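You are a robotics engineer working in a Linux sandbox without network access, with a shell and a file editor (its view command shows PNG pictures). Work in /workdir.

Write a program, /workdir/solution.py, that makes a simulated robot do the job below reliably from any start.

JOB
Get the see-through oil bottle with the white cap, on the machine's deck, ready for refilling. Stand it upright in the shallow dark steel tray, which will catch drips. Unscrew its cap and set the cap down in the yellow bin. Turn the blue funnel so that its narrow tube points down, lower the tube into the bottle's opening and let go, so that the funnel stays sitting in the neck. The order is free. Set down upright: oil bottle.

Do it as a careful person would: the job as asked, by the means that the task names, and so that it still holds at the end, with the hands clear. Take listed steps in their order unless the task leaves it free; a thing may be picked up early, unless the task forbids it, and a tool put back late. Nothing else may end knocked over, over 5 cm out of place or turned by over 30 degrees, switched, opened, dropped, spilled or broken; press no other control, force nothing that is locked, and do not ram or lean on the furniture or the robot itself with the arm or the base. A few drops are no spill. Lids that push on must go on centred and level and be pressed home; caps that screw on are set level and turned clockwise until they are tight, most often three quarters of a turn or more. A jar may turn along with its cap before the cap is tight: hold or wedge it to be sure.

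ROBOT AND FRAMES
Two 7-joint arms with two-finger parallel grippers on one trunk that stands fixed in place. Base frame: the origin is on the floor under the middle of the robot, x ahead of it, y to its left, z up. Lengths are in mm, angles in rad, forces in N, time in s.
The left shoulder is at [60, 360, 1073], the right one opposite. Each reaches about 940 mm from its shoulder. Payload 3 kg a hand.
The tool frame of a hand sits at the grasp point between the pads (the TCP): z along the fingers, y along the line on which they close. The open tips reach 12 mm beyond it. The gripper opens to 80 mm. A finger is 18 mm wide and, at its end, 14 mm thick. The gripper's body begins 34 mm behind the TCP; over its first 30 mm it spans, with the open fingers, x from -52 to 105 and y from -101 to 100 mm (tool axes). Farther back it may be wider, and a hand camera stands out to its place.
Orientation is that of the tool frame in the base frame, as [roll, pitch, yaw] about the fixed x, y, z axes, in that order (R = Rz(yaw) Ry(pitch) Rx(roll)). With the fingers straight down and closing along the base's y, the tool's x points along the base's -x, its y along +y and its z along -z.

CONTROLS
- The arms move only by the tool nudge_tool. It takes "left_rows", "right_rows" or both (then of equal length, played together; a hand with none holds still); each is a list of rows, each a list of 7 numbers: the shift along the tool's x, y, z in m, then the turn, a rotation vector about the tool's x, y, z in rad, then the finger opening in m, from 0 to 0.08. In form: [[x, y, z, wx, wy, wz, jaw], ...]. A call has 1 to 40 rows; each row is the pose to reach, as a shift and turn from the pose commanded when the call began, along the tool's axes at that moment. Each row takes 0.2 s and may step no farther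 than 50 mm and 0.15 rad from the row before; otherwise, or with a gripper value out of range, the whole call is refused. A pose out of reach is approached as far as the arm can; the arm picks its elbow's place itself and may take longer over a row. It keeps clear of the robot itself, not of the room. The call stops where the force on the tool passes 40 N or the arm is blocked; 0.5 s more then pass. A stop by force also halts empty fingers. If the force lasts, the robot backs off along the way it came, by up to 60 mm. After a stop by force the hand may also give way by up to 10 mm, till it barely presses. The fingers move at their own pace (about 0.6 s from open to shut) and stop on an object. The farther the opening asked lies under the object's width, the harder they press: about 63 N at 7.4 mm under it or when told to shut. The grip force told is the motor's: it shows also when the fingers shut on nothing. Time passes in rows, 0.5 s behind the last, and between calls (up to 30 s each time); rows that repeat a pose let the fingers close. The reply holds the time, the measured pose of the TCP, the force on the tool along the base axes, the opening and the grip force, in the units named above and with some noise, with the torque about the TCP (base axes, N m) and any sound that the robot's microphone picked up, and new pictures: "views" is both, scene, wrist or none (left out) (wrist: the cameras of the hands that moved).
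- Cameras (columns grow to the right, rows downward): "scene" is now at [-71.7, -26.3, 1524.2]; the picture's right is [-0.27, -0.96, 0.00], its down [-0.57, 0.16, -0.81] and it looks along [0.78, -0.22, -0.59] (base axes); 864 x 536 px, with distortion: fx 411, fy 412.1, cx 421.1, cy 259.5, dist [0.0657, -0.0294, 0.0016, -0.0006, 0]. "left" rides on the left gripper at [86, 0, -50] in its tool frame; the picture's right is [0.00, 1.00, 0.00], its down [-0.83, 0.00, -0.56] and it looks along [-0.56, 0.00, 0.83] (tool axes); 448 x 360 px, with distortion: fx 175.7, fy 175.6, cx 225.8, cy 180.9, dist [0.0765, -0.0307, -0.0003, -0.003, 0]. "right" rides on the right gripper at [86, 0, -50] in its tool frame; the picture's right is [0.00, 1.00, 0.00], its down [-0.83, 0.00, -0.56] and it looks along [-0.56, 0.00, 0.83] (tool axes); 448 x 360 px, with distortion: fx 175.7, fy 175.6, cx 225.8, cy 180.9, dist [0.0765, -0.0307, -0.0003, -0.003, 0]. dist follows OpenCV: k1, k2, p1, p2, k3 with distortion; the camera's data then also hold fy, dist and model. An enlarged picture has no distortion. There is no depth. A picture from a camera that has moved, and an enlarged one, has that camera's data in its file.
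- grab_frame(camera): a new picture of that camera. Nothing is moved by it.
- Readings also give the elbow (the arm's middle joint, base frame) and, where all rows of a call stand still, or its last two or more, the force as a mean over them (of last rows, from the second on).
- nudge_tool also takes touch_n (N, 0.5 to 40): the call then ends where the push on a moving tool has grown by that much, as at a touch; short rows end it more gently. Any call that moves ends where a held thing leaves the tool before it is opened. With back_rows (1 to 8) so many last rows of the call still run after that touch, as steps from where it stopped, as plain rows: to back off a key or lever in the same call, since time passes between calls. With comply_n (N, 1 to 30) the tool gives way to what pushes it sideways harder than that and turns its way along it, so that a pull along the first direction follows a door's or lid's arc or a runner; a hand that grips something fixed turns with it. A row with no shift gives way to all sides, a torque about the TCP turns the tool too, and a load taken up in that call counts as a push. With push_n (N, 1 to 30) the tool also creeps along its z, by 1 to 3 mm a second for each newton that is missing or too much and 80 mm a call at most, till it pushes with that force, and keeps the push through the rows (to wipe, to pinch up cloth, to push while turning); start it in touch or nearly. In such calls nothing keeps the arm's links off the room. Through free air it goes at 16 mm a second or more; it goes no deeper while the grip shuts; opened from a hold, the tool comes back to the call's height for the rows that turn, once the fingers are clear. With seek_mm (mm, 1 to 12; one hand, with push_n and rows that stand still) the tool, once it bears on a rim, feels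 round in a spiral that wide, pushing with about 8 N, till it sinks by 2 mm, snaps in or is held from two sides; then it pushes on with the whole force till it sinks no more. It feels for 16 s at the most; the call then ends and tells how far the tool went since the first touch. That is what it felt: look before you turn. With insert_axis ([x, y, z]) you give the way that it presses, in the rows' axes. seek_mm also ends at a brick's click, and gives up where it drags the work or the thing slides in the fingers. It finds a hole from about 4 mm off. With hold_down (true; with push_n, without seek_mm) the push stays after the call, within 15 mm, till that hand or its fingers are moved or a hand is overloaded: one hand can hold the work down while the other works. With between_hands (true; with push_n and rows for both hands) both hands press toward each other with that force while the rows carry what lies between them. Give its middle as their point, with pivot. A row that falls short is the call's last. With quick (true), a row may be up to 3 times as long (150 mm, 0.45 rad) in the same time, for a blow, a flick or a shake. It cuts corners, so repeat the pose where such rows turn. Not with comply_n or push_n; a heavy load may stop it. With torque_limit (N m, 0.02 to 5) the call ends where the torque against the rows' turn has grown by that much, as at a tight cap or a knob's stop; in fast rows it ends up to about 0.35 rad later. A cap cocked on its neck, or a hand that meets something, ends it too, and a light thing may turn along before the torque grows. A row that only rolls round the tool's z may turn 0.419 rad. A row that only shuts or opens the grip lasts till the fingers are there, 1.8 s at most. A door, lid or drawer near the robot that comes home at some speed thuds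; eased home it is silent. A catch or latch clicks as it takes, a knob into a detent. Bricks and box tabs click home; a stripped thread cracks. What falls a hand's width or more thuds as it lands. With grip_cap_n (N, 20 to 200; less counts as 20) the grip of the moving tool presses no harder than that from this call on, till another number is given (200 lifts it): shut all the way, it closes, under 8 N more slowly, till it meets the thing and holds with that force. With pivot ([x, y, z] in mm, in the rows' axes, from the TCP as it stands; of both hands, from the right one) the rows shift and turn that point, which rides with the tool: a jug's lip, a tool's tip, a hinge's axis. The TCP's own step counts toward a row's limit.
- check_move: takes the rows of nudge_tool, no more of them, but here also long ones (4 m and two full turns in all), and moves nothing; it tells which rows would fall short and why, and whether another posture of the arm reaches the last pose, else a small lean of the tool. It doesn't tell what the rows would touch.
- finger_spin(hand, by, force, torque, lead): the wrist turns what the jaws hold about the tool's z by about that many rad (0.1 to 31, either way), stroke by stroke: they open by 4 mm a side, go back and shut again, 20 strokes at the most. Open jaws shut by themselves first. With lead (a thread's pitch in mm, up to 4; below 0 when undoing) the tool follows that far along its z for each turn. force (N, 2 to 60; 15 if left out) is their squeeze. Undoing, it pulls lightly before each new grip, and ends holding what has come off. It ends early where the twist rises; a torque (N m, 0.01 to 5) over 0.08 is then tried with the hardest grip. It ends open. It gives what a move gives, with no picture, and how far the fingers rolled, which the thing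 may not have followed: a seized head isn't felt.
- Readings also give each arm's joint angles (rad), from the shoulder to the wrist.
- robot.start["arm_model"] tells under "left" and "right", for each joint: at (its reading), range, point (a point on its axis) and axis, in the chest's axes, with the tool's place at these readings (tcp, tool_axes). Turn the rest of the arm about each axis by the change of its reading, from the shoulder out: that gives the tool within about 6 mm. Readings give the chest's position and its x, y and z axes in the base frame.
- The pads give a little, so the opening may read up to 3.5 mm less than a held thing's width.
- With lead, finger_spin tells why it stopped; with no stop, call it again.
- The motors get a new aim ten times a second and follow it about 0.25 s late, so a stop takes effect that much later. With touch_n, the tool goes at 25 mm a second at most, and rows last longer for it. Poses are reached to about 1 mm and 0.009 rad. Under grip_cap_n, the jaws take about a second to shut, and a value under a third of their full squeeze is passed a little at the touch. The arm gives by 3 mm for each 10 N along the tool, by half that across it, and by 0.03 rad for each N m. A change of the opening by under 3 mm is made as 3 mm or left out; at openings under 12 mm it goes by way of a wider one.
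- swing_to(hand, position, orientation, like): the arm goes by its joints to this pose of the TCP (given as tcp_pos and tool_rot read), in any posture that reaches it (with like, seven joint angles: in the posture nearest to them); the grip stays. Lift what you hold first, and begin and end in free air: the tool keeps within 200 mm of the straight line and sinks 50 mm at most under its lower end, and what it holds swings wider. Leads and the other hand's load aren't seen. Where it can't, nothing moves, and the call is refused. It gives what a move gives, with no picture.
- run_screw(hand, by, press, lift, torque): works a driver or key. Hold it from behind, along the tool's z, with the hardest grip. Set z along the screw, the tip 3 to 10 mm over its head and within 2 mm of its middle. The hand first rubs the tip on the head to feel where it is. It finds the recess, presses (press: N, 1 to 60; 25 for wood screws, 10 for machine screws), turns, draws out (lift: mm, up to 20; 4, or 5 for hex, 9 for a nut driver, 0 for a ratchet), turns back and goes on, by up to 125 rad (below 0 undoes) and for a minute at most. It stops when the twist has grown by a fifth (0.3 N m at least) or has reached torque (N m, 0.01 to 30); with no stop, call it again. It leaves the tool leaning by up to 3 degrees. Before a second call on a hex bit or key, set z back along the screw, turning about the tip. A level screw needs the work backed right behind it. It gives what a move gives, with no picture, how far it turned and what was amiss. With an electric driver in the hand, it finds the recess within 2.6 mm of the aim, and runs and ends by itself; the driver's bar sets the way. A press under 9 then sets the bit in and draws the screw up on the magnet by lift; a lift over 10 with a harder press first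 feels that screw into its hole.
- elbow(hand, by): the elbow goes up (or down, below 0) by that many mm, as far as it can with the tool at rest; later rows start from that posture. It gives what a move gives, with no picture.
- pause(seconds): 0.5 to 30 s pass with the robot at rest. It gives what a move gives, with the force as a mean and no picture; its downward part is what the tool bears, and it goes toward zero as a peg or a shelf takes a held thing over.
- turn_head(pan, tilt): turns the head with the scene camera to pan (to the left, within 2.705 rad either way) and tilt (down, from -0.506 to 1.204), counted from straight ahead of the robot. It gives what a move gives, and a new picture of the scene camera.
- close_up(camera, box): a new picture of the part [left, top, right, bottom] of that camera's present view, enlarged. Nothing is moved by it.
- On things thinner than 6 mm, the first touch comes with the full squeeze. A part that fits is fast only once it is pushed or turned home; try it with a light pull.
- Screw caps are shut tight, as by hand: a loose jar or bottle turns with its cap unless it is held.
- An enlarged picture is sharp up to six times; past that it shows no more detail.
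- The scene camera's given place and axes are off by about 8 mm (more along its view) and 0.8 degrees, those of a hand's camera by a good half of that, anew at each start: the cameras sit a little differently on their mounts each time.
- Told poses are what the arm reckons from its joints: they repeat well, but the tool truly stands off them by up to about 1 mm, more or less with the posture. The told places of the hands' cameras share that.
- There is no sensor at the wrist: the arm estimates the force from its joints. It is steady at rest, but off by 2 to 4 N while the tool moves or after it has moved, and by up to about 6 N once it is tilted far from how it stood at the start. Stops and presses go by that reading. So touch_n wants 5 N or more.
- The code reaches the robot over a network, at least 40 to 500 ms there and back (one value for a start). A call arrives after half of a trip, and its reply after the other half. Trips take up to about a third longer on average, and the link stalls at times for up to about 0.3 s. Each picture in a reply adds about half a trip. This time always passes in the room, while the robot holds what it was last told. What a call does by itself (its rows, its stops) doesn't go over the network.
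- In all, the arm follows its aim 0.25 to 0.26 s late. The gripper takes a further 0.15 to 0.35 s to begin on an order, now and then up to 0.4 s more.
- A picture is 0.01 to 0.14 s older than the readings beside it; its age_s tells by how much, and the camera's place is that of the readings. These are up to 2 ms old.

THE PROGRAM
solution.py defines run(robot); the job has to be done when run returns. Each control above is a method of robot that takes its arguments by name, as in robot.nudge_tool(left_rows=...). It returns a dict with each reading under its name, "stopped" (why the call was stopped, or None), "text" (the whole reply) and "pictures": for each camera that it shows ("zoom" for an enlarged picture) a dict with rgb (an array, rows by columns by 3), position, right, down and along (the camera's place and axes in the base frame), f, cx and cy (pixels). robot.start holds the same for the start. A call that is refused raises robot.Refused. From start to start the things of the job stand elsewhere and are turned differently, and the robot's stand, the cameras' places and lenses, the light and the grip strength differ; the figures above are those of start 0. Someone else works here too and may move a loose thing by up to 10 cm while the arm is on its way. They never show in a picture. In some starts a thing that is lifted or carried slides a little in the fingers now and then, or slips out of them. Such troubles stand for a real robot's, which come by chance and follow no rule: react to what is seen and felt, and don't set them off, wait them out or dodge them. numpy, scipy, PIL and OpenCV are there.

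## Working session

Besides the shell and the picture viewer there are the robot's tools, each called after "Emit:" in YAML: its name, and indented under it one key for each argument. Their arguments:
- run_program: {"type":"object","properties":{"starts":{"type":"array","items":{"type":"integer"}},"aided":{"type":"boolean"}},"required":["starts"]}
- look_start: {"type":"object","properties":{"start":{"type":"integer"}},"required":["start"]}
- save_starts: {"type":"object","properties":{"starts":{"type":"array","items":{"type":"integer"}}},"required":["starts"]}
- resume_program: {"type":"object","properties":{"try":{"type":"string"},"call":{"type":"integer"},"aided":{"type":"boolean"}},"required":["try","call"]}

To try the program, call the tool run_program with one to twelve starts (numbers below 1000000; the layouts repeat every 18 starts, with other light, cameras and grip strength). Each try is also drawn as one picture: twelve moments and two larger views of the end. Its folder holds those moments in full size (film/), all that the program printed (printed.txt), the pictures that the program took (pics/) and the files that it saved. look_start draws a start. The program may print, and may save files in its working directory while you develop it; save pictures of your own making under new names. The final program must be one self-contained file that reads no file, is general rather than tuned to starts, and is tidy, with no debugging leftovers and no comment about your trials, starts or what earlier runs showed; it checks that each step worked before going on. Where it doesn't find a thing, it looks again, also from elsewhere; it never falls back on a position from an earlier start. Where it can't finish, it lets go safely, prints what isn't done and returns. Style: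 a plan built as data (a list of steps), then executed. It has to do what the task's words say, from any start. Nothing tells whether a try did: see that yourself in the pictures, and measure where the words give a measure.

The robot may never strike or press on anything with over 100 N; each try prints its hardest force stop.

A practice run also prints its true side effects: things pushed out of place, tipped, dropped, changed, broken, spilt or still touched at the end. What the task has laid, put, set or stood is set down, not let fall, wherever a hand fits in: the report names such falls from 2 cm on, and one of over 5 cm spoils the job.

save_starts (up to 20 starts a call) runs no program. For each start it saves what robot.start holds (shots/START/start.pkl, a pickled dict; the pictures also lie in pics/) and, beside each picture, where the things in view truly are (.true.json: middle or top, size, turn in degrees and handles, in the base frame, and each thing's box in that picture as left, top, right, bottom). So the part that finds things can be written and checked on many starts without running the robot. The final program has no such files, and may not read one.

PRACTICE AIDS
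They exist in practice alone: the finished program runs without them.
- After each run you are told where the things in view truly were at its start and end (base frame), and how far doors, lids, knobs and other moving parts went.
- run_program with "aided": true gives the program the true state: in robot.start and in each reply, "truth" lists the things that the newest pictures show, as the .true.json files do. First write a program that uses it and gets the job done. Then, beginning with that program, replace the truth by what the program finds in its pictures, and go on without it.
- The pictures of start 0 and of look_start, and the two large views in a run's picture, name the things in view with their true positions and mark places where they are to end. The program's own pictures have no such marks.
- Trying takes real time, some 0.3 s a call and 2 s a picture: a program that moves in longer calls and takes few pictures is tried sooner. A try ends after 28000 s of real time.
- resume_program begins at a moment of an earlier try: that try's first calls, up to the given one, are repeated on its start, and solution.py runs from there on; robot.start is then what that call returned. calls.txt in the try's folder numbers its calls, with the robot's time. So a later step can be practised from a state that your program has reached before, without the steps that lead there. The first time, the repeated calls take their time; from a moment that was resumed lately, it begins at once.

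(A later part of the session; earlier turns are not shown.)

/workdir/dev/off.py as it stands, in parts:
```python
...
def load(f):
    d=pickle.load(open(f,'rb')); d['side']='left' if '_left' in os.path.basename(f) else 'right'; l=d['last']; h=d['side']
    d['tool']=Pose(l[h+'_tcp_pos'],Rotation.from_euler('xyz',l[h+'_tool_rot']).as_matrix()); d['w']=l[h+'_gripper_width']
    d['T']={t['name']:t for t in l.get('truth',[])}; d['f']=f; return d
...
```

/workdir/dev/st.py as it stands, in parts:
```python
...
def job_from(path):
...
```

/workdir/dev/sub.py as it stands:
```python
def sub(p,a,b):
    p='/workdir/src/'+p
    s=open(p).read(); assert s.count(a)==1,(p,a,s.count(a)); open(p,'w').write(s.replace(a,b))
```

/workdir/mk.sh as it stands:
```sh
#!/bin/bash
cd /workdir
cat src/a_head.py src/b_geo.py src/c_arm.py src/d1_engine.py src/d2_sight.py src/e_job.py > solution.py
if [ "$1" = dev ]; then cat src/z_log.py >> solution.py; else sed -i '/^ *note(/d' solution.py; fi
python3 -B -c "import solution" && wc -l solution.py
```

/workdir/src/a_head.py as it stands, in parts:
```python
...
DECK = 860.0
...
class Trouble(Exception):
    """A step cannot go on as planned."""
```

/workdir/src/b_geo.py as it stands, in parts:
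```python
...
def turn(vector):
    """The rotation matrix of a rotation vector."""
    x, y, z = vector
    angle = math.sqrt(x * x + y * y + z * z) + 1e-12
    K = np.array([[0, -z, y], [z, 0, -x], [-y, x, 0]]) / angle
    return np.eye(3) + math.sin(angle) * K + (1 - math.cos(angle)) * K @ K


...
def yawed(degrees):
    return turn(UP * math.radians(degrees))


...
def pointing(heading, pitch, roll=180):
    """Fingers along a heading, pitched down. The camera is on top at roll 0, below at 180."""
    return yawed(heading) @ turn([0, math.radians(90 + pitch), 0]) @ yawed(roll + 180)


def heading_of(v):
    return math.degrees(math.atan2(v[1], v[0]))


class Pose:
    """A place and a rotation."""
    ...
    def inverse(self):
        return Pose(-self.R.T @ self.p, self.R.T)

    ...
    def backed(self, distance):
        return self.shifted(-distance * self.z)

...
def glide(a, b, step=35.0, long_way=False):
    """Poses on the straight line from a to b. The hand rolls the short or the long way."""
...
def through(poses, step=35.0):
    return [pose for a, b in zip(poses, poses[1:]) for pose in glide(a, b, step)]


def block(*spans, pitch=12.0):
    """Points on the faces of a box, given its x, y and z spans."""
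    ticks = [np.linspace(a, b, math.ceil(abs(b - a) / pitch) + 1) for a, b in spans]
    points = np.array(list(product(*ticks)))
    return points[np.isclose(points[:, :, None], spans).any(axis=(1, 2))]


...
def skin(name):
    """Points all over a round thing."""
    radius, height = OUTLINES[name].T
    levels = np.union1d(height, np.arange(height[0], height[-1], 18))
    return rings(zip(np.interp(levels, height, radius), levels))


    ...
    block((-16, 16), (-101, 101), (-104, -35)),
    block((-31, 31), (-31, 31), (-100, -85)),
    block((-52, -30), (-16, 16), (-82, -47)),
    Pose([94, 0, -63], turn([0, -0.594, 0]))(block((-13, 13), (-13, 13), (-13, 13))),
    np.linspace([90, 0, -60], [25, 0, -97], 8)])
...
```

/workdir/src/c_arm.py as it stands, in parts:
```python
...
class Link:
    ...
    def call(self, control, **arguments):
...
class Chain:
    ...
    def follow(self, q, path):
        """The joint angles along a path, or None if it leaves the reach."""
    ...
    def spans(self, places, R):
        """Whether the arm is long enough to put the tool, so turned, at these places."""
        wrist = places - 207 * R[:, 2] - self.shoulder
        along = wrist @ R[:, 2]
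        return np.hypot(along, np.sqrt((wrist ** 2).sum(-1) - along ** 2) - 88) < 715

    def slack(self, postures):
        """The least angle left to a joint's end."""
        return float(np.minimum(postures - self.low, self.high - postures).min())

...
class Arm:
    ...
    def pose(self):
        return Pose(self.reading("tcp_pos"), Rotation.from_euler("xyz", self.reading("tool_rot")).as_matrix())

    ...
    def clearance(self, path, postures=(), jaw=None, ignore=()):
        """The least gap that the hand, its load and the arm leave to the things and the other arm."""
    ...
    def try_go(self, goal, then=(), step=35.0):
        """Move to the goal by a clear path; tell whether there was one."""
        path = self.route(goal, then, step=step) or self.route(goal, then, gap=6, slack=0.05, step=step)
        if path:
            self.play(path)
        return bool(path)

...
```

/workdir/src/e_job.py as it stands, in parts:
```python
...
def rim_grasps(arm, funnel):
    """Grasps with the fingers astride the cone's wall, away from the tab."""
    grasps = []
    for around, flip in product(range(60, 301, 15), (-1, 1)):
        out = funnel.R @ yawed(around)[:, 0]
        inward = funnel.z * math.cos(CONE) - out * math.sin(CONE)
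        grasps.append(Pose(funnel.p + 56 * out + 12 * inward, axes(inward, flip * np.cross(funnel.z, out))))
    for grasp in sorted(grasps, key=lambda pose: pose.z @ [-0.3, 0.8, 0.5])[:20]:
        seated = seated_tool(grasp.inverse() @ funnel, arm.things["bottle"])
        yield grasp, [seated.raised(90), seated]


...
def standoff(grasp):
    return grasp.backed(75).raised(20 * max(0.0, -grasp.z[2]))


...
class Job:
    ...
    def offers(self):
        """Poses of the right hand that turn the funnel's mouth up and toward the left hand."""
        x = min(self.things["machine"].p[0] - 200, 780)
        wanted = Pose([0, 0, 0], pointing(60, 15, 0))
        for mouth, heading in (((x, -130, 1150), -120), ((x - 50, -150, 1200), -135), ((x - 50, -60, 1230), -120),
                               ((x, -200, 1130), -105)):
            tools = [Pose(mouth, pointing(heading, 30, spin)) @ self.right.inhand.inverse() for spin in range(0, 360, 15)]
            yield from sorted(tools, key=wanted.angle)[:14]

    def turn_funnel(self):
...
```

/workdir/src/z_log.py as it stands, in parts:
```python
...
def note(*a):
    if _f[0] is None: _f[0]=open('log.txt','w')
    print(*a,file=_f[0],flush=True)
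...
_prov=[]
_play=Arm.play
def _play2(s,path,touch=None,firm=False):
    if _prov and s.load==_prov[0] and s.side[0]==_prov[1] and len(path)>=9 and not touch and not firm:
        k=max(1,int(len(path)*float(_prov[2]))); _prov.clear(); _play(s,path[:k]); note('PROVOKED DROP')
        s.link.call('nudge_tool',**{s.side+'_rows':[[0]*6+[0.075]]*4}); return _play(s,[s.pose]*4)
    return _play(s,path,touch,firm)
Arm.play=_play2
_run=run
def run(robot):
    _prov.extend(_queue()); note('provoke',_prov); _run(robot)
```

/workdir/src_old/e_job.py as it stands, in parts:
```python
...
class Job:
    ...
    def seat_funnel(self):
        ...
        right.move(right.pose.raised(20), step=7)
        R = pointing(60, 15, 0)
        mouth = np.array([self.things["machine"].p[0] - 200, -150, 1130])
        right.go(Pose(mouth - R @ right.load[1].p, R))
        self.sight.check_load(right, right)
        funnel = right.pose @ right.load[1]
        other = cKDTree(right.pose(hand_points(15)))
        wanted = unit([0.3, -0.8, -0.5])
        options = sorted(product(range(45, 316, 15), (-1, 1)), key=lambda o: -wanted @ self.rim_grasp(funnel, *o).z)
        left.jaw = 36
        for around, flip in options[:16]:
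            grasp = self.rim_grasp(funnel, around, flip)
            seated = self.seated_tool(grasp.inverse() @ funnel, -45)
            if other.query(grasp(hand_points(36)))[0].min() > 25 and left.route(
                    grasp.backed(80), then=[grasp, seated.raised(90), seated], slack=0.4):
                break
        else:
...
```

View /workdir/pics/x.png

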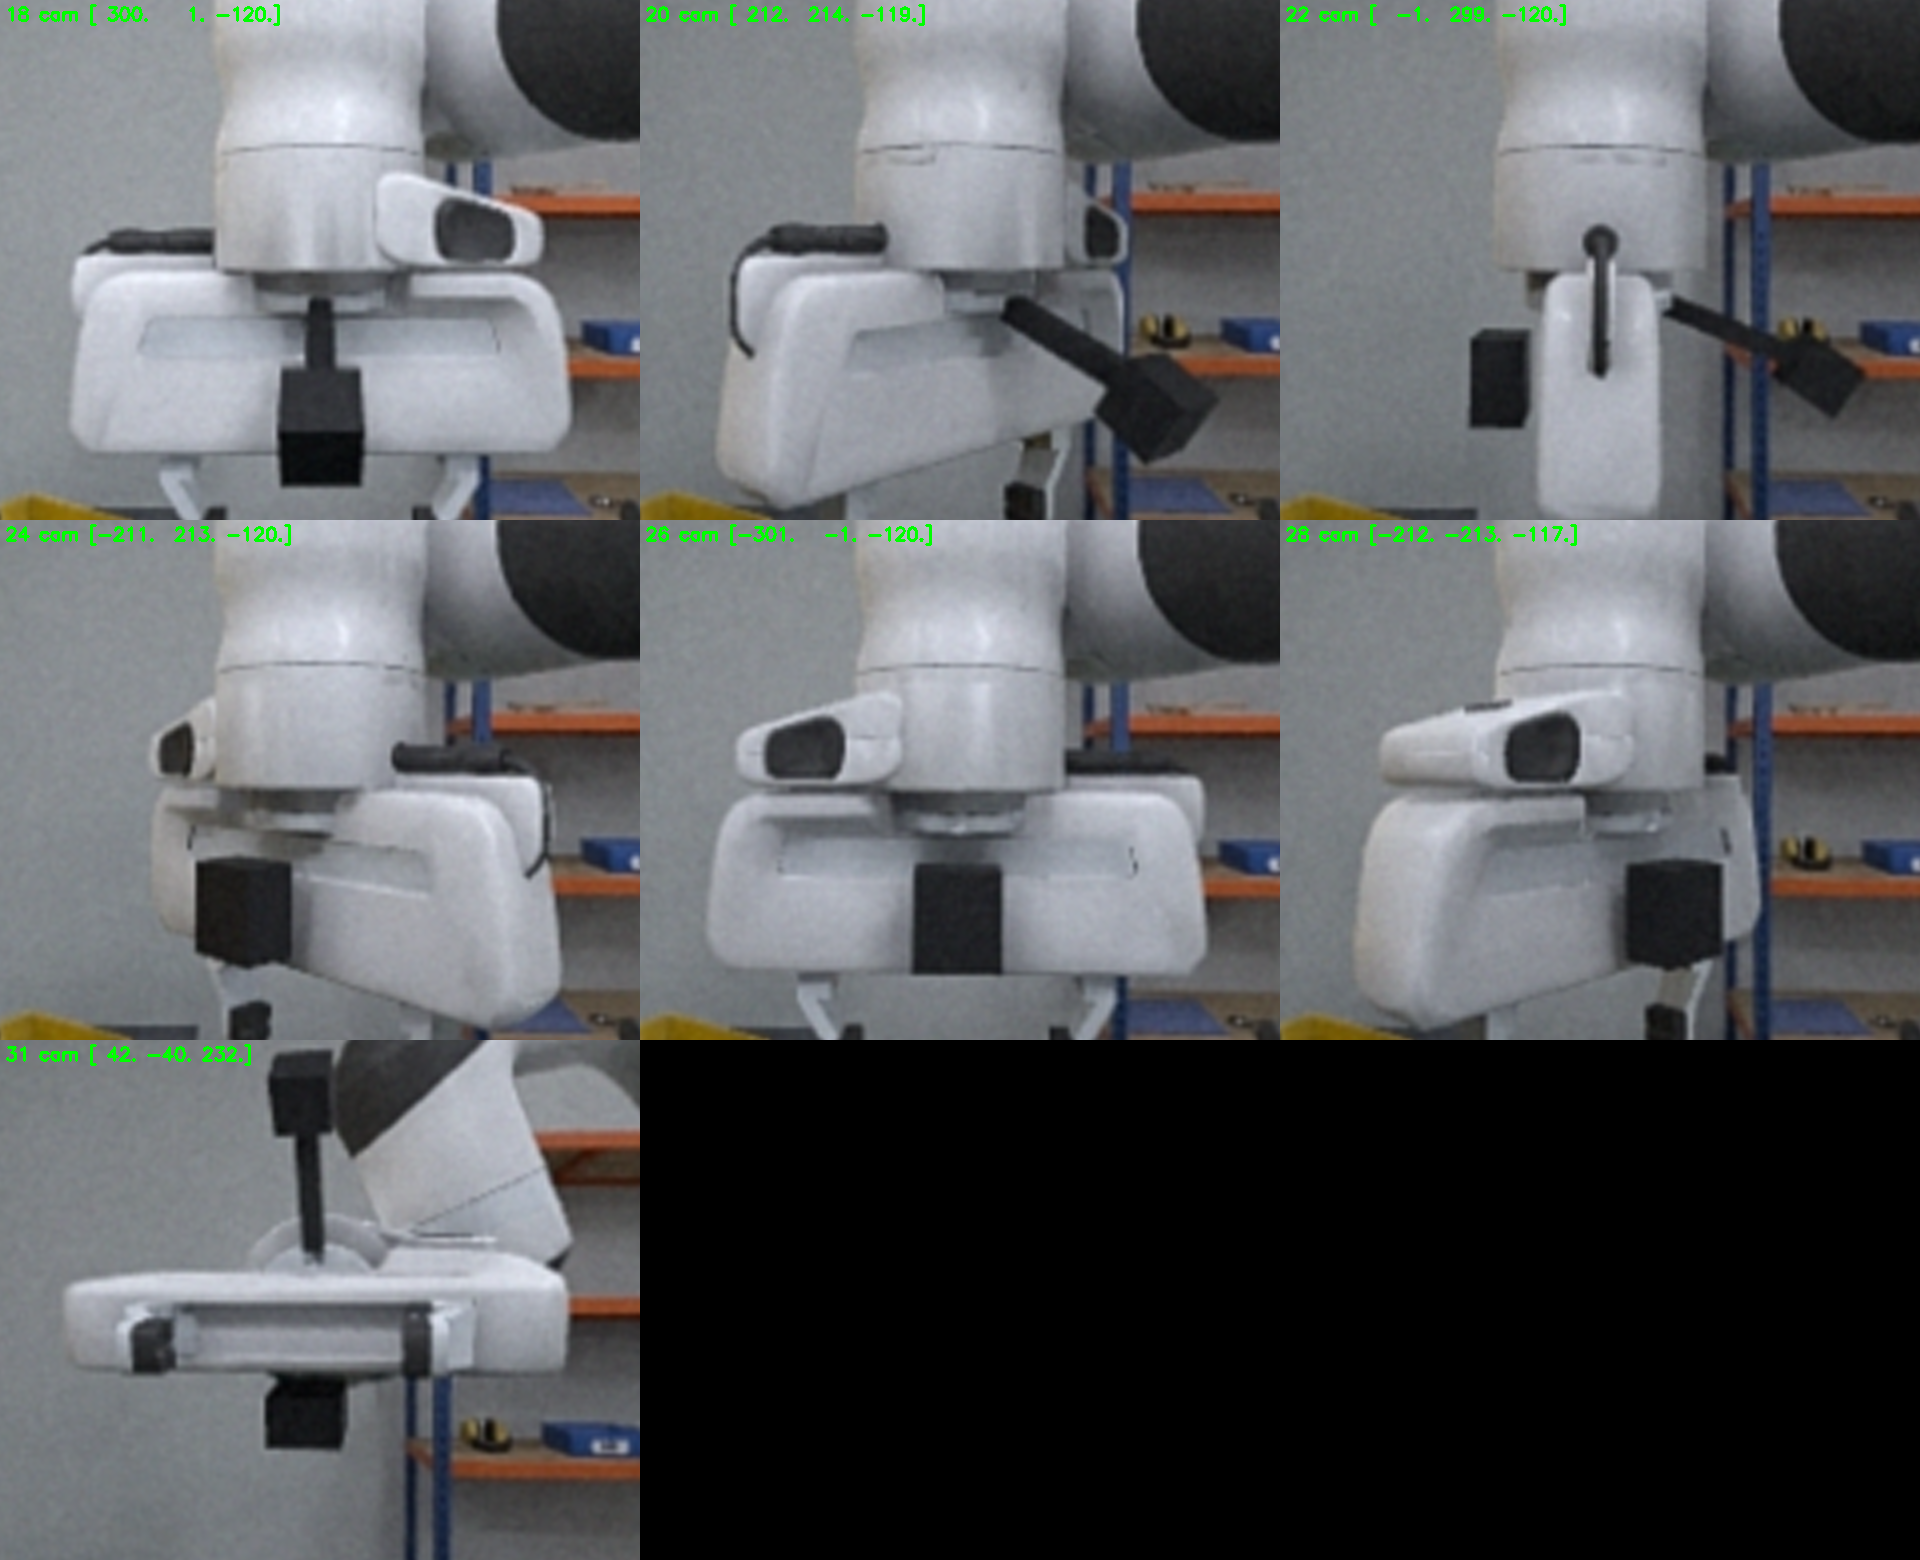

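```bash
cd /workdir && python3 - <<'EOF'
import sys; sys.path.insert(0,'dev')
from sub import sub
sub('b_geo.py','''    block((-31, 31), (-31, 31), (-100, -85)),
''','''    block((-31, 31), (-31, 31), (-100, -85)),
    block((-25, 25), (-97, 97), (-143, -105)),
''')
EOF
./mk.sh dev; cat > dev/g1.py <<'EOF'
import sys; sys.path.insert(0,'dev')
from st import *
job=job_from('runs/024_start4/s175.pkl')
f=job.things['funnel']
job.link.readings.update(pickle.load(open('runs/024_start4/v171_right.pkl','rb'))['last'])
L=job.left; L.jaw=36
print(L.pose.p,L.joints,L.load,job.right.load,job.right.pose.p,job.things.keys())
for g,on in rim_grasps(L,f):
    loc=f.inverse()(g.p)
    way=through([standoff(g),g.backed(40),g],15)
    so=standoff(g)
    res=[]
    for lw in (False,True):
        path=glide(L.pose,so,35,lw); a=L.chain.follow(L.joints,path); b=a and L.chain.follow(a[-1],through([so,g,*on]))
        res.append((round(L.clearance(path)),a and round(L.chain.slack(a),2),b and round(L.chain.slack(b),2),a and b and round(L.clearance([so],(a+b)[::2]))))
    print(round(heading_of(loc)),g.z.round(2),g.x.round(2),round(L.clearance(way,jaw=36,ignore=['funnel']),1),round(L.clearance([so])),[bool(L.chain.spans(p.p,p.R)) for p in (so,g,*on)],res)
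EOF
python3 dev/g1.py
```

```text
1427 solution.py
[ 559.9  400.1 1250.2] [-0.3 -0.3  0.2  2.   0.1  1.3 -0.1] None funnel [ 734.2 -206.9 1100.2] dict_keys(['machine', 'tray', 'bin', 'bottle', 'funnel'])
-60 [-0.  -0.5 -0.9] [ 0.7 -0.7  0.3] 35.2 69 [False, False, True, True] [(69, None, None, None), (69, None, None, None)]
-60 [-0.  -0.5 -0.9] [-0.7  0.7 -0.3] 35.2 69 [False, False, True, True] [(69, None, None, None), (69, None, None, None)]
60 [-0.2 -1.  -0. ] [-0.8  0.1  0.5] -11.5 -8 [True, True, True, True] [(-9, 0.53, 0.45, -8), (-10, None, None, None)]
60 [-0.2 -1.  -0. ] [ 0.8 -0.1 -0.5] -11.5 -8 [True, True, True, True] [(-10, 0.53, 0.45, -8), (-13, None, None, None)]
-75 [-0.1 -0.4 -0.9] [ 0.8 -0.6  0.1] 26.2 70 [False, False, True, True] [(70, None, None, None), (70, None, None, None)]
-75 [-0.1 -0.4 -0.9] [-0.8  0.6 -0.1] 26.2 70 [False, False, True, True] [(70, None, None, None), (70, None, None, None)]
75 [-0.3 -0.9  0. ] [-0.9  0.3  0.3] 6.2 6 [False, False, True, True] [(-10, None, None, None), (-14, None, None, None)]
75 [-0.3 -0.9  0. ] [ 0.9 -0.3 -0.3] 6.2 6 [False, False, True, True] [(-12, None, None, None), (1, None, None, None)]
-90 [-0.3 -0.3 -0.9] [ 0.9 -0.5 -0.1] 25.6 71 [False, False, True, True] [(69, None, None, None), (68, None, None, None)]
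-90 [-0.3 -0.3 -0.9] [-0.9  0.5  0.1] 25.6 71 [False, False, True, True] [(69, None, None, None), (69, None, None, None)]
90 [-0.5 -0.9  0.1] [-0.9  0.5  0.1] 38.8 33 [False, False, True, True] [(-8, None, None, None), (-13, None, None, None)]
90 [-0.5 -0.9  0.1] [ 0.9 -0.5 -0.1] 50.6 45 [False, False, True, True] [(27, None, None, None), (-11, None, None, None)]
-105 [-0.4 -0.2 -0.9] [ 0.9 -0.3 -0.3] 29.2 57 [False, False, True, True] [(57, None, None, None), (57, None, None, None)]
-105 [-0.4 -0.2 -0.9] [-0.9  0.3  0.3] 29.2 69 [False, False, True, True] [(64, None, None, None), (66, None, None, None)]
105 [-0.6 -0.8  0.1] [-0.8  0.6 -0.1] 37.9 33 [False, False, True, True] [(12, None, None, None), (-1, None, None, None)]
105 [-0.6 -0.8  0.1] [ 0.8 -0.6  0.1] 31.8 25 [False, False, True, True] [(25, None, None, None), (-5, None, None, None)]
-120 [-0.5 -0.2 -0.8] [ 0.8 -0.1 -0.5] 39.0 34 [False, False, True, True] [(34, None, None, None), (34, None, None, None)]
-120 [-0.5 -0.2 -0.8] [-0.8  0.1  0.5] 42.4 67 [False, False, True, True] [(59, None, None, None), (56, None, None, None)]
120 [-0.7 -0.7  0. ] [-0.7  0.7 -0.3] 7.4 1 [False, False, True, True] [(1, None, None, None), (-4, None, None, None)]
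120 [-0.7 -0.7  0. ] [ 0.7 -0.7  0.3] 7.4 1 [False, False, True, True] [(1, None, None, None), (1, None, None, None)]
```

```bash
cd /workdir && grep -n "" runs/024_start7/log.txt | sed -n '/left the tool/,$p' | cut -c1-170 | head -90
```

```text
177:120 r t294.5 n29 [739.7 -151.3 1131.7] F[-3.5 0.6 -0.1] w0.0/41.4 q[-0.91 0.64 1.35 2.04 0.23 0.01 1.05] >> heard: thud stopped in row 19 (right hand): the held thing
178:      * funnel [690.0, -95.0, 948.0] -6.0 59
179:TROUBLE the funnel has slipped out of the right hand
180:121 r t296.6 n4 [739.9 -151.5 1131.6] F[-3.8 0.6 -0.3] w8.1/0.1 q[-0.91 0.64 1.35 2.04 0.23 0.01 1.05]
181:      * funnel [737.0, -204.0, 885.0] -23.0 113
182:122 r t298.4 n4 [739.9 -151.5 1131.6] F[-3.9 0.7 -0.4] w20.0/0.1 q[-0.91 0.64 1.35 2.04 0.23 0.01 1.05]
183:      * funnel [739.0, -206.0, 885.0] -21.0 113
184:123 r t300.5 n4 [739.9 -151.5 1131.6] F[-3.7 0.7 -0.3] w32.0/0.0 q[-0.91 0.64 1.35 2.04 0.23 0.01 1.05]
185:124 r t302.5 n4 [739.9 -151.5 1131.7] F[-3.8 0.6 -0.4] w43.9/0.2 q[-0.91 0.64 1.35 2.04 0.23 0.01 1.05]
186:125 l t304.2 n4 [688.7 169.3 1250.1] F[-2.6 -1.3 -1.4] w80.1/0.1 q[0.28 0.31 0.03 1.21 -0.03 1.55 0.3]
187:126 r t307.9 n14 [560.0 -399.1 1249.9] F[0.0 0.9 -0.2] w43.9/0.0 q[-2.0 0.58 2.22 1.95 -0.5 1.41 0.31]
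188:127 l t311.2 n8 [561.5 399.2 1250.1] F[-0.3 -1.5 -1.8] w80.1/0.0 q[0.09 -0.29 -0.14 1.97 -0.03 1.29 -0.05]
189:cpu 3.7
190:== turn the funnel over
191:128 r t313.2 n4 [690.0 -398.7 1249.6] F[-0.9 0.1 0.2] w43.9/0.1 q[-1.0 0.44 1.25 1.35 -0.43 1.57 0.18]
192:130 r t316.2 n8 [689.7 -130.8 1249.8] F[-0.9 -0.8 2.8] w43.9/0.1 q[-0.31 0.58 1.09 1.08 -0.56 1.68 0.6]
193:132 l t320.1 n8 [689.5 171.2 1249.3] F[1.3 -0.4 -1.4] w80.1/0.1 q[0.26 0.31 0.05 1.21 -0.04 1.56 0.31]
194:   133 see funnel x3 ok q0.94/0.31 n31 [ 771.4 -160.7  919.4] tilt 111.9 yaw -25 err [-0.9  0.4  4.8] dtilt -1.1
195:134 l t345.6 n13 [739.4 -96.1 1009.7] F[2.2 -0.8 -2.0] w35.9/0.1 q[0.16 0.94 0.51 1.07 0.48 1.02 -1.11]
196:   135 see funnel x1 ok q1.06/0.00 n1 [ 771.9 -162.1  917. ] tilt 112.7 yaw -23 err [ 0.1 -0.8  1.4] dtilt -0.3
197:136 l t349.1 n4 [735.5 -125.5 972.6] F[1.7 -1.0 -3.6] w35.9/0.0 q[0.23 1.02 0.48 1.01 0.45 0.96 -1.06]
198:137 l t351.8 n9 [731.3 -154.4 945.8] F[3.3 -3.2 -2.1] w35.9/0.1 q[0.3 1.11 0.48 0.91 0.43 0.95 -1.04]
199:   138 see funnel x1 ok q0.93/0.37 n6 [ 772.5 -161.8  916.8] tilt 112.7 yaw -24 err [ 0.6 -0.4  1.2] dtilt -0.3
200:139 l t359.9 n4 [731.1 -154.4 945.9] F[3.9 -3.3 -1.3] w5.2/58.9 q[0.3 1.11 0.48 0.91 0.43 0.95 -1.04]
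201:      * funnel [743.0, -207.0, 886.0] -22.0 114
202:140 l t361.2 n2 [730.8 -154.4 955.6] F[1.8 -1.0 -2.4] w5.2/59.3 q[0.3 1.09 0.48 0.91 0.43 0.96 -1.03]
203:      * funnel [744.0, -206.0, 895.0] -22.0 114
204:141 l t363.5 n5 [730.7 -154.4 1000.0] F[1.2 0.4 -3.3] w5.2/59.0 q[0.3 1.04 0.48 0.88 0.42 1.01 -0.98]
205:      * funnel [744.0, -206.0, 940.0] -22.0 114
206:cpu 27.9
207:== seat the funnel in the neck
208:   142 see funnel x1 ok q0.80/0.00 n2 [ 775.6 -162.9  972.4] tilt 114.5 yaw -18 err [-0.4 -0.6 -0.3] dtilt 0.5
209:143 l t369.6 n12 [695.2 164.8 1208.6] F[2.6 -0.2 -3.0] w4.9/59.5 q[-0.22 0.05 0.48 1.83 0.37 0.78 -2.28]
210:      * funnel [740.0, 122.0, 1157.0] -45.0 180
211:144 r t373.3 n10 [665.4 20.6 1188.7] F[-2.4 0.3 2.2] w43.9/0.1 q[-0.49 0.73 1.41 1.5 -0.65 1.08 -0.16]
212:   146 see bottle x2 ok q0.83/0.29 n11 [732.1 128.9 863.8] tilt 0.1 yaw 26 err [-0.1 -0.3 -0.2] dtilt 0.1
213:   146 see funnel x2 ok q0.88/0.00 n1 [ 731.8  127.4 1220.1] tilt 179.5 yaw -40 err [-0.7 -0.4  0.6] dtilt -0.5
214:147 l t377.0 n2 [695.8 166.3 1193.5] F[2.0 -1.0 -2.3] w4.7/58.8 q[-0.22 0.06 0.48 1.87 0.39 0.74 -2.29]
215:      * funnel [740.0, 123.0, 1142.0] -44.0 180
216:   149 see bottle x2 ok q0.89/0.28 n11 [732.1 128.9 863.8] tilt 0.1 yaw 26 err [-0.1 -0.3 -0.2] dtilt 0.1
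217:   149 see funnel x2 ok q0.90/0.00 n1 [ 733.   129.2 1205.2] tilt 179.6 yaw -39 err [ 0.5 -0.2  0.7] dtilt -0.4
218:150 l t383.9 n21 [695.1 165.9 1121.2] F[2.1 -0.8 -0.7] w4.9/59.0 q[-0.21 0.11 0.49 1.99 0.44 0.56 -2.38] >> stopped in row 21 (left hand): the force on the tool chang
219:      * funnel [740.0, 122.0, 1071.0] -45.0 179
220:151 l t385.0 n1 [694.8 166.1 1122.5] F[1.1 0.7 -0.6] w4.7/59.0 q[-0.21 0.11 0.49 1.99 0.44 0.57 -2.38]
221:152 l t386.6 n4 [694.8 166.4 1120.6] F[1.2 -1.3 1.0] w4.9/59.2 q[-0.21 0.11 0.49 2.0 0.44 0.56 -2.39] >> stopped in row 4 (left hand): the force on the tool changed b
222:153 l t388.5 n4 [694.8 167.0 1119.8] F[2.4 0.8 -1.8] w11.7/0.1 q[-0.21 0.11 0.49 1.99 0.44 0.56 -2.39]
223:154 l t390.4 n4 [694.7 167.0 1119.7] F[2.7 -0.7 -2.4] w23.9/0.1 q[-0.21 0.11 0.49 1.99 0.44 0.56 -2.39]
224:      * funnel [738.0, 121.0, 1069.0] -52.0 176
225:155 l t392.6 n4 [694.8 167.1 1119.9] F[2.7 -0.5 -2.5] w35.9/0.1 q[-0.21 0.11 0.49 1.99 0.44 0.56 -2.39]
226:156 l t394.4 n4 [694.8 167.1 1119.9] F[2.7 -0.6 -2.6] w47.8/0.1 q[-0.21 0.11 0.49 1.99 0.44 0.56 -2.39]
227:157 l t396.5 n4 [694.8 167.1 1119.9] F[2.5 -0.6 -2.5] w59.8/0.1 q[-0.21 0.11 0.49 1.99 0.44 0.56 -2.39]
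228:158 l t398.9 n8 [667.1 193.7 1178.7] F[3.6 -1.7 -1.3] w59.8/0.1 q[-0.24 -0.05 0.45 2.01 0.51 0.72 -2.43]
229:   160 see funnel x2 ok q0.81/0.00 n1 [ 735.4  126.  1133.4] tilt 175.2 yaw -40 err [0.8 1.7 1.3] dtilt -0.8
230:cpu 3.8
231:== clear the hands
232:161 r t401.9 n4 [666.2 20.5 1189.0] F[-3.0 -0.1 0.6] w58.0/0.0 q[-0.48 0.73 1.4 1.5 -0.65 1.08 -0.15]
233:162 l t403.9 n4 [667.1 193.5 1178.6] F[2.9 -0.2 0.4] w73.8/0.0 q[-0.24 -0.05 0.45 2.02 0.52 0.71 -2.43]
234:163 r t407.6 n13 [560.2 -399.6 1250.4] F[-2.1 -0.6 -0.8] w58.0/0.2 q[-1.86 0.7 2.17 1.94 -0.62 1.47 0.39]
235:164 l t412.5 n20 [559.8 399.7 1249.8] F[0.8 -1.5 -0.2] w73.8/0.0 q[-0.63 -0.33 0.46 1.97 0.18 1.3 -0.21]
236:cpu 0.2
```

View /workdir/runs/024_start7/film.png

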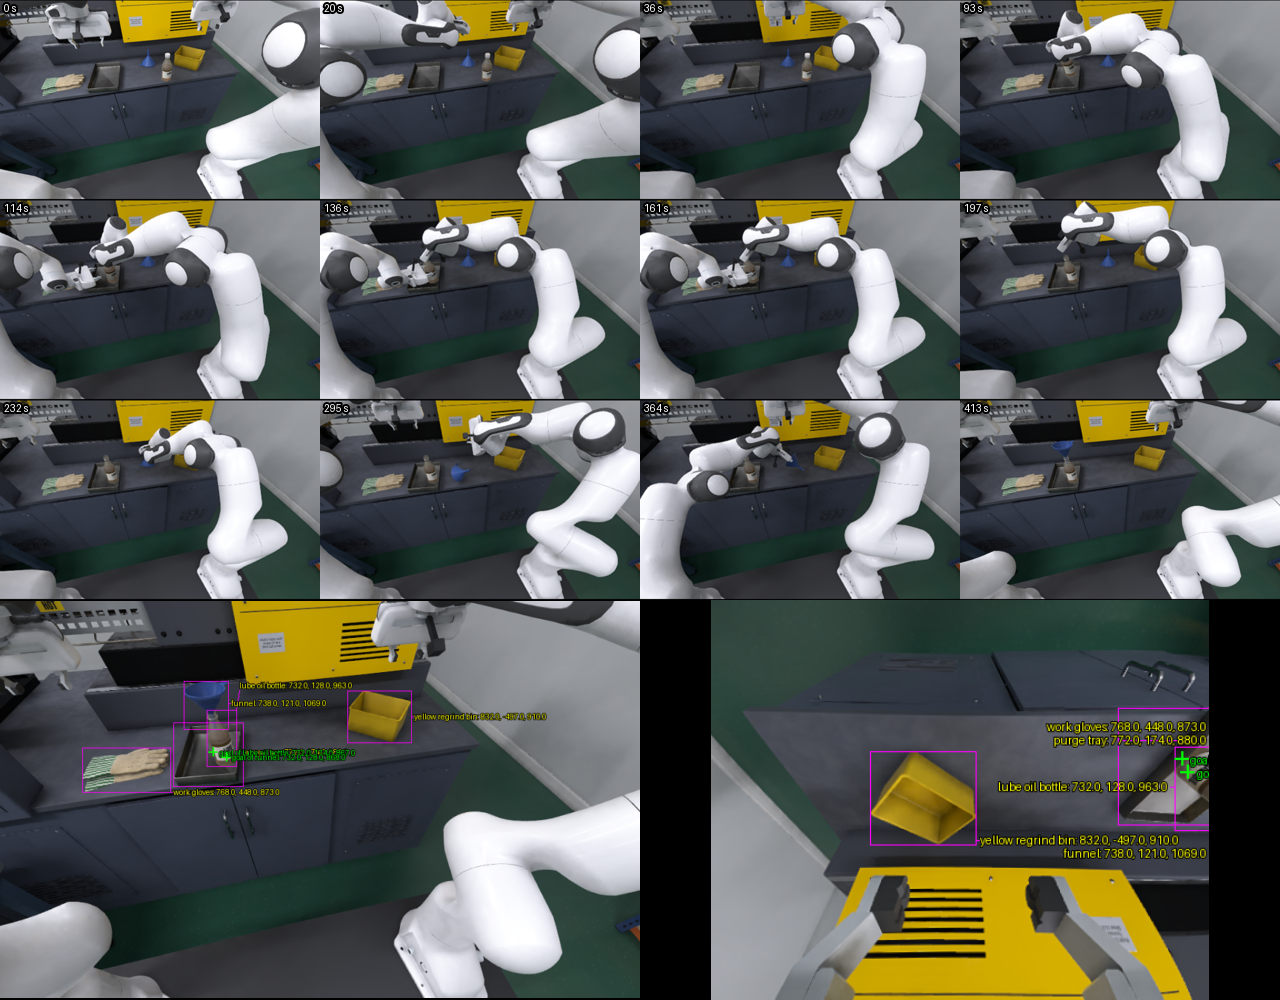

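```bash
cd /workdir && python3 - <<'EOF'
import sys; sys.path.insert(0,'dev')
from sub import sub
sub('e_job.py','range(60, 301, 15), (-1, 1)','range(45, 316, 15), (-1, 1)')
sub('e_job.py','''        """Poses of the right hand that turn the funnel's mouth up and toward the left hand."""
        x = min(self.things["machine"].p[0] - 200, 780)
        wanted = Pose([0, 0, 0], pointing(60, 15, 0))
        for mouth, heading in (((x, -130, 1150), -120), ((x - 50, -150, 1200), -135), ((x - 50, -60, 1230), -120),
                               ((x, -200, 1130), -105)):
            tools = [Pose(mouth, pointing(heading, 30, spin)) @ self.right.inhand.inverse() for spin in range(0, 360, 15)]
            yield from sorted(tools, key=wanted.angle)[:14]
''','''        """Poses of the right hand that turn the funnel's mouth up, where the left can take it from above."""
        x = min(self.things["machine"].p[0] - 200, 780)
        handy, inhand = Pose([0, 0, 0], pointing(60, 15, 0)), self.right.inhand
        for mouth, heading in (((x, -120, 1150), -120), ((x - 50, -150, 1200), -135),
                               ((x - 50, -60, 1230), -120), ((x, -200, 1130), -105)):
            tools = [Pose(mouth, pointing(heading, 30, spin)) @ inhand.inverse() for spin in range(0, 360, 15)]
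            for tool in sorted(tools, key=handy.angle)[:14]:
                grasp, _ = next(rim_grasps(self.left, tool @ inhand))
                if grasp.z[2] < -0.3 and self.left.chain.spans(standoff(grasp).p, grasp.R):
                    yield tool
''')
s=open('src/z_log.py').read()
a=s.index('def _play2'); b=s.index('Arm.play=_play2')
s=s[:a]+'''def _play2(s,path,touch=None,firm=False):
    if _prov and s.load==_prov[0] and s.side[0]==_prov[1] and len(path)>=9 and not touch and not firm:
        name,_,x,y,h,tilt,yaw=_prov; _prov.clear(); x,y,h,tilt,yaw=map(float,(x,y,h,tilt,yaw))
        R=turn(yawed(yaw)@[0,math.radians(tilt),0])@s.pose.R; pts=s.inhand(skin(name))@R.T; m=s.things['machine'].p[0]
        for dx,dy in ((0,0),(0,-40),(0,40),(-40,0),(40,0),(0,-80),(0,80),(-60,-60),(60,60)):
            if s.try_go(Pose(np.array([m+x+dx,y+dy,DECK+h])-[*pts.mean(0)[:2],pts[:,2].min()],R)): break
        else: note('NO PROVOKE'); raise Trouble('x')
        note('PROVOKED DROP')
        s.link.call('nudge_tool',**{s.side+'_rows':[[0]*6+[(s.width+12)/1000]]*4+[[0,0,-0.02,0,0,0,0.06],[0,0,-0.04,0,0,0,0.06]]}); return _play(s,[s.pose]*4)
    return _play(s,path,touch,firm)
'''+s[b:]
open('src/z_log.py','w').write(s)
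EOF
./mk.sh dev; printf 'cap r -150 -250 40 0 0\ncap r -100 -200 60 40 90\nbottle r -180 -250 20 -35 90\nbottle r -150 -230 20 -35 0\nfunnel r -180 -250 40 60 90\n' > dev/queue.txt
```

```text
1435 solution.py
```

Emit:
run_program:
  starts: [110,111,112,114,119]
  aided: true

```text
start 110: the program ran to its end; ended at 405 s after 158 calls; force stops 0; side effects: none; picture: runs/026_start110/film.png
truly, at the start (base frame, mm): lube oil bottle middle [939.0, -290.0, 959.0], turned -178.0 degrees; purge tray middle [822.0, 140.0, 880.0], turned 83.0 degrees; yellow regrind bin middle [835.0, -487.0, 910.0], turned -174.0 degrees; funnel middle [762.0, -88.0, 922.0], turned -30.0 degrees; oil bottle top [939.0, -290.0, 864.0], turned -178.0 degrees
truly, at the end (base frame, mm): lube oil bottle middle [749.0, 117.0, 963.0], turned -158.0 degrees; purge tray middle [822.0, 140.0, 880.0], turned 83.0 degrees; yellow regrind bin middle [835.0, -487.0, 910.0], turned -174.0 degrees; funnel middle [749.0, 127.0, 1070.0], turned 88.0 degrees; oil bottle top [749.0, 117.0, 868.0], turned -158.0 degrees
truly, parts that move: injection unit slides from 0 (shut) to 240 (open) mm: 0 at the start, 0 to 0 on the way, 0 at the end
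While trying to stand the bottle in the tray: the bottle has slipped out of the right hand.
Done.

start 111: the program ran to its end; ended at 369 s after 160 calls; force stops 0; side effects: none; picture: runs/026_start111/film.png
truly, at the start (base frame, mm): lube oil bottle middle [889.0, -321.0, 959.0], turned -75.0 degrees; purge tray middle [838.0, 87.0, 880.0], turned -85.0 degrees; yellow regrind bin middle [727.0, -504.0, 910.0], turned -37.0 degrees; funnel middle [760.0, -120.0, 922.0], turned -90.0 degrees; oil bottle top [889.0, -321.0, 864.0], turned -75.0 degrees; lube oil bottle cap middle [889.0, -321.0, 1053.0], turned -75.0 degrees
truly, at the end (base frame, mm): lube oil bottle middle [780.0, 65.0, 963.0], turned -47.0 degrees; purge tray middle [838.0, 87.0, 880.0], turned -85.0 degrees; yellow regrind bin middle [720.0, -518.0, 910.0], turned -33.0 degrees; funnel middle [780.0, 75.0, 1070.0], turned 87.0 degrees; oil bottle top [780.0, 65.0, 868.0], turned -47.0 degrees; work gloves middle [768.0, 398.0, 873.0], turned -85.0 degrees
truly, parts that move: injection unit slides from 0 (shut) to 240 (open) mm: 0 at the start, 0 to 0 on the way, 0 at the end
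While trying to set the cap down in the bin: the cap has slipped out of the right hand.
Done.

start 112: the program ran to its end; ended at 360 s after 156 calls; force stops 0; side effects: none; picture: runs/026_start112/film.png
truly, at the start (base frame, mm): lube oil bottle middle [749.0, -203.0, 959.0], turned -124.0 degrees; purge tray middle [792.0, 147.0, 880.0], turned 85.0 degrees; yellow regrind bin middle [878.0, -424.0, 910.0], turned -161.0 degrees; funnel middle [810.0, -70.0, 922.0], turned -90.0 degrees; oil bottle top [749.0, -203.0, 864.0], turned -124.0 degrees; lube oil bottle cap middle [749.0, -203.0, 1053.0], turned -124.0 degrees
truly, at the end (base frame, mm): lube oil bottle middle [753.0, 106.0, 963.0], turned -105.0 degrees; purge tray middle [792.0, 147.0, 880.0], turned 85.0 degrees; yellow regrind bin middle [878.0, -424.0, 910.0], turned -161.0 degrees; funnel middle [743.0, 107.0, 1070.0], turned 177.0 degrees; oil bottle top [753.0, 106.0, 868.0], turned -105.0 degrees
truly, parts that move: injection unit slides from 0 (shut) to 240 (open) mm: 0 at the start, 0 to 0 on the way, 0 at the end
While trying to turn the funnel over: the funnel has slipped out of the right hand.
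Done.

start 114: the program ran to its end; ended at 350 s after 164 calls; force stops 0; side effects: none; picture: runs/026_start114/film.png
truly, at the start (base frame, mm): lube oil bottle middle [767.0, -259.0, 959.0], turned 117.0 degrees; purge tray middle [836.0, 69.0, 880.0], turned -117.0 degrees; yellow regrind bin middle [893.0, -429.0, 910.0], turned -83.0 degrees; funnel middle [933.0, -174.0, 922.0], turned 4.0 degrees; oil bottle top [767.0, -259.0, 864.0], turned 117.0 degrees; lube oil bottle cap middle [767.0, -259.0, 1053.0], turned 117.0 degrees
truly, at the end (base frame, mm): lube oil bottle middle [785.0, 35.0, 963.0], turned 128.0 degrees; purge tray middle [836.0, 69.0, 880.0], turned -117.0 degrees; yellow regrind bin middle [893.0, -429.0, 910.0], turned -83.0 degrees; funnel middle [793.0, 41.0, 1070.0], turned 38.0 degrees; oil bottle top [785.0, 35.0, 868.0], turned 128.0 degrees
truly, parts that move: injection unit slides from 0 (shut) to 240 (open) mm: 0 at the start, 0 to 0 on the way, 0 at the end
While trying to set the cap down in the bin: the cap has slipped out of the right hand.
While trying to set the cap down in the bin: the left hand has no room to grip the cap.
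While trying to set the cap down in the bin: the left hand has no room to grip the cap.
While trying to set the cap down in the bin: the left hand has no room to grip the cap.
While trying to set the cap down in the bin: the left hand has no room to grip the cap.
Not done: set the cap down in the bin.

start 119: the program ran to its end; ended at 331 s after 142 calls; force stops 0; side effects: none; picture: runs/026_start119/film.png
truly, at the start (base frame, mm): lube oil bottle middle [743.0, -326.0, 959.0], turned -16.0 degrees; purge tray middle [790.0, 200.0, 880.0], turned 0.0 degrees; yellow regrind bin middle [760.0, -529.0, 910.0], turned 32.0 degrees; funnel middle [766.0, -135.0, 922.0], turned 118.0 degrees; oil bottle top [743.0, -326.0, 864.0], turned -16.0 degrees; lube oil bottle cap middle [743.0, -326.0, 1053.0], turned -16.0 degrees
truly, at the end (base frame, mm): lube oil bottle middle [736.0, 124.0, 963.0], turned 19.0 degrees; purge tray middle [790.0, 200.0, 880.0], turned 0.0 degrees; yellow regrind bin middle [760.0, -529.0, 910.0], turned 32.0 degrees; funnel middle [739.0, 114.0, 1070.0], turned -70.0 degrees; oil bottle top [736.0, 124.0, 868.0], turned 19.0 degrees; work gloves middle [768.0, 498.0, 873.0], turned -85.0 degrees
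While trying to stand the bottle in the tray: x.
Done.
```

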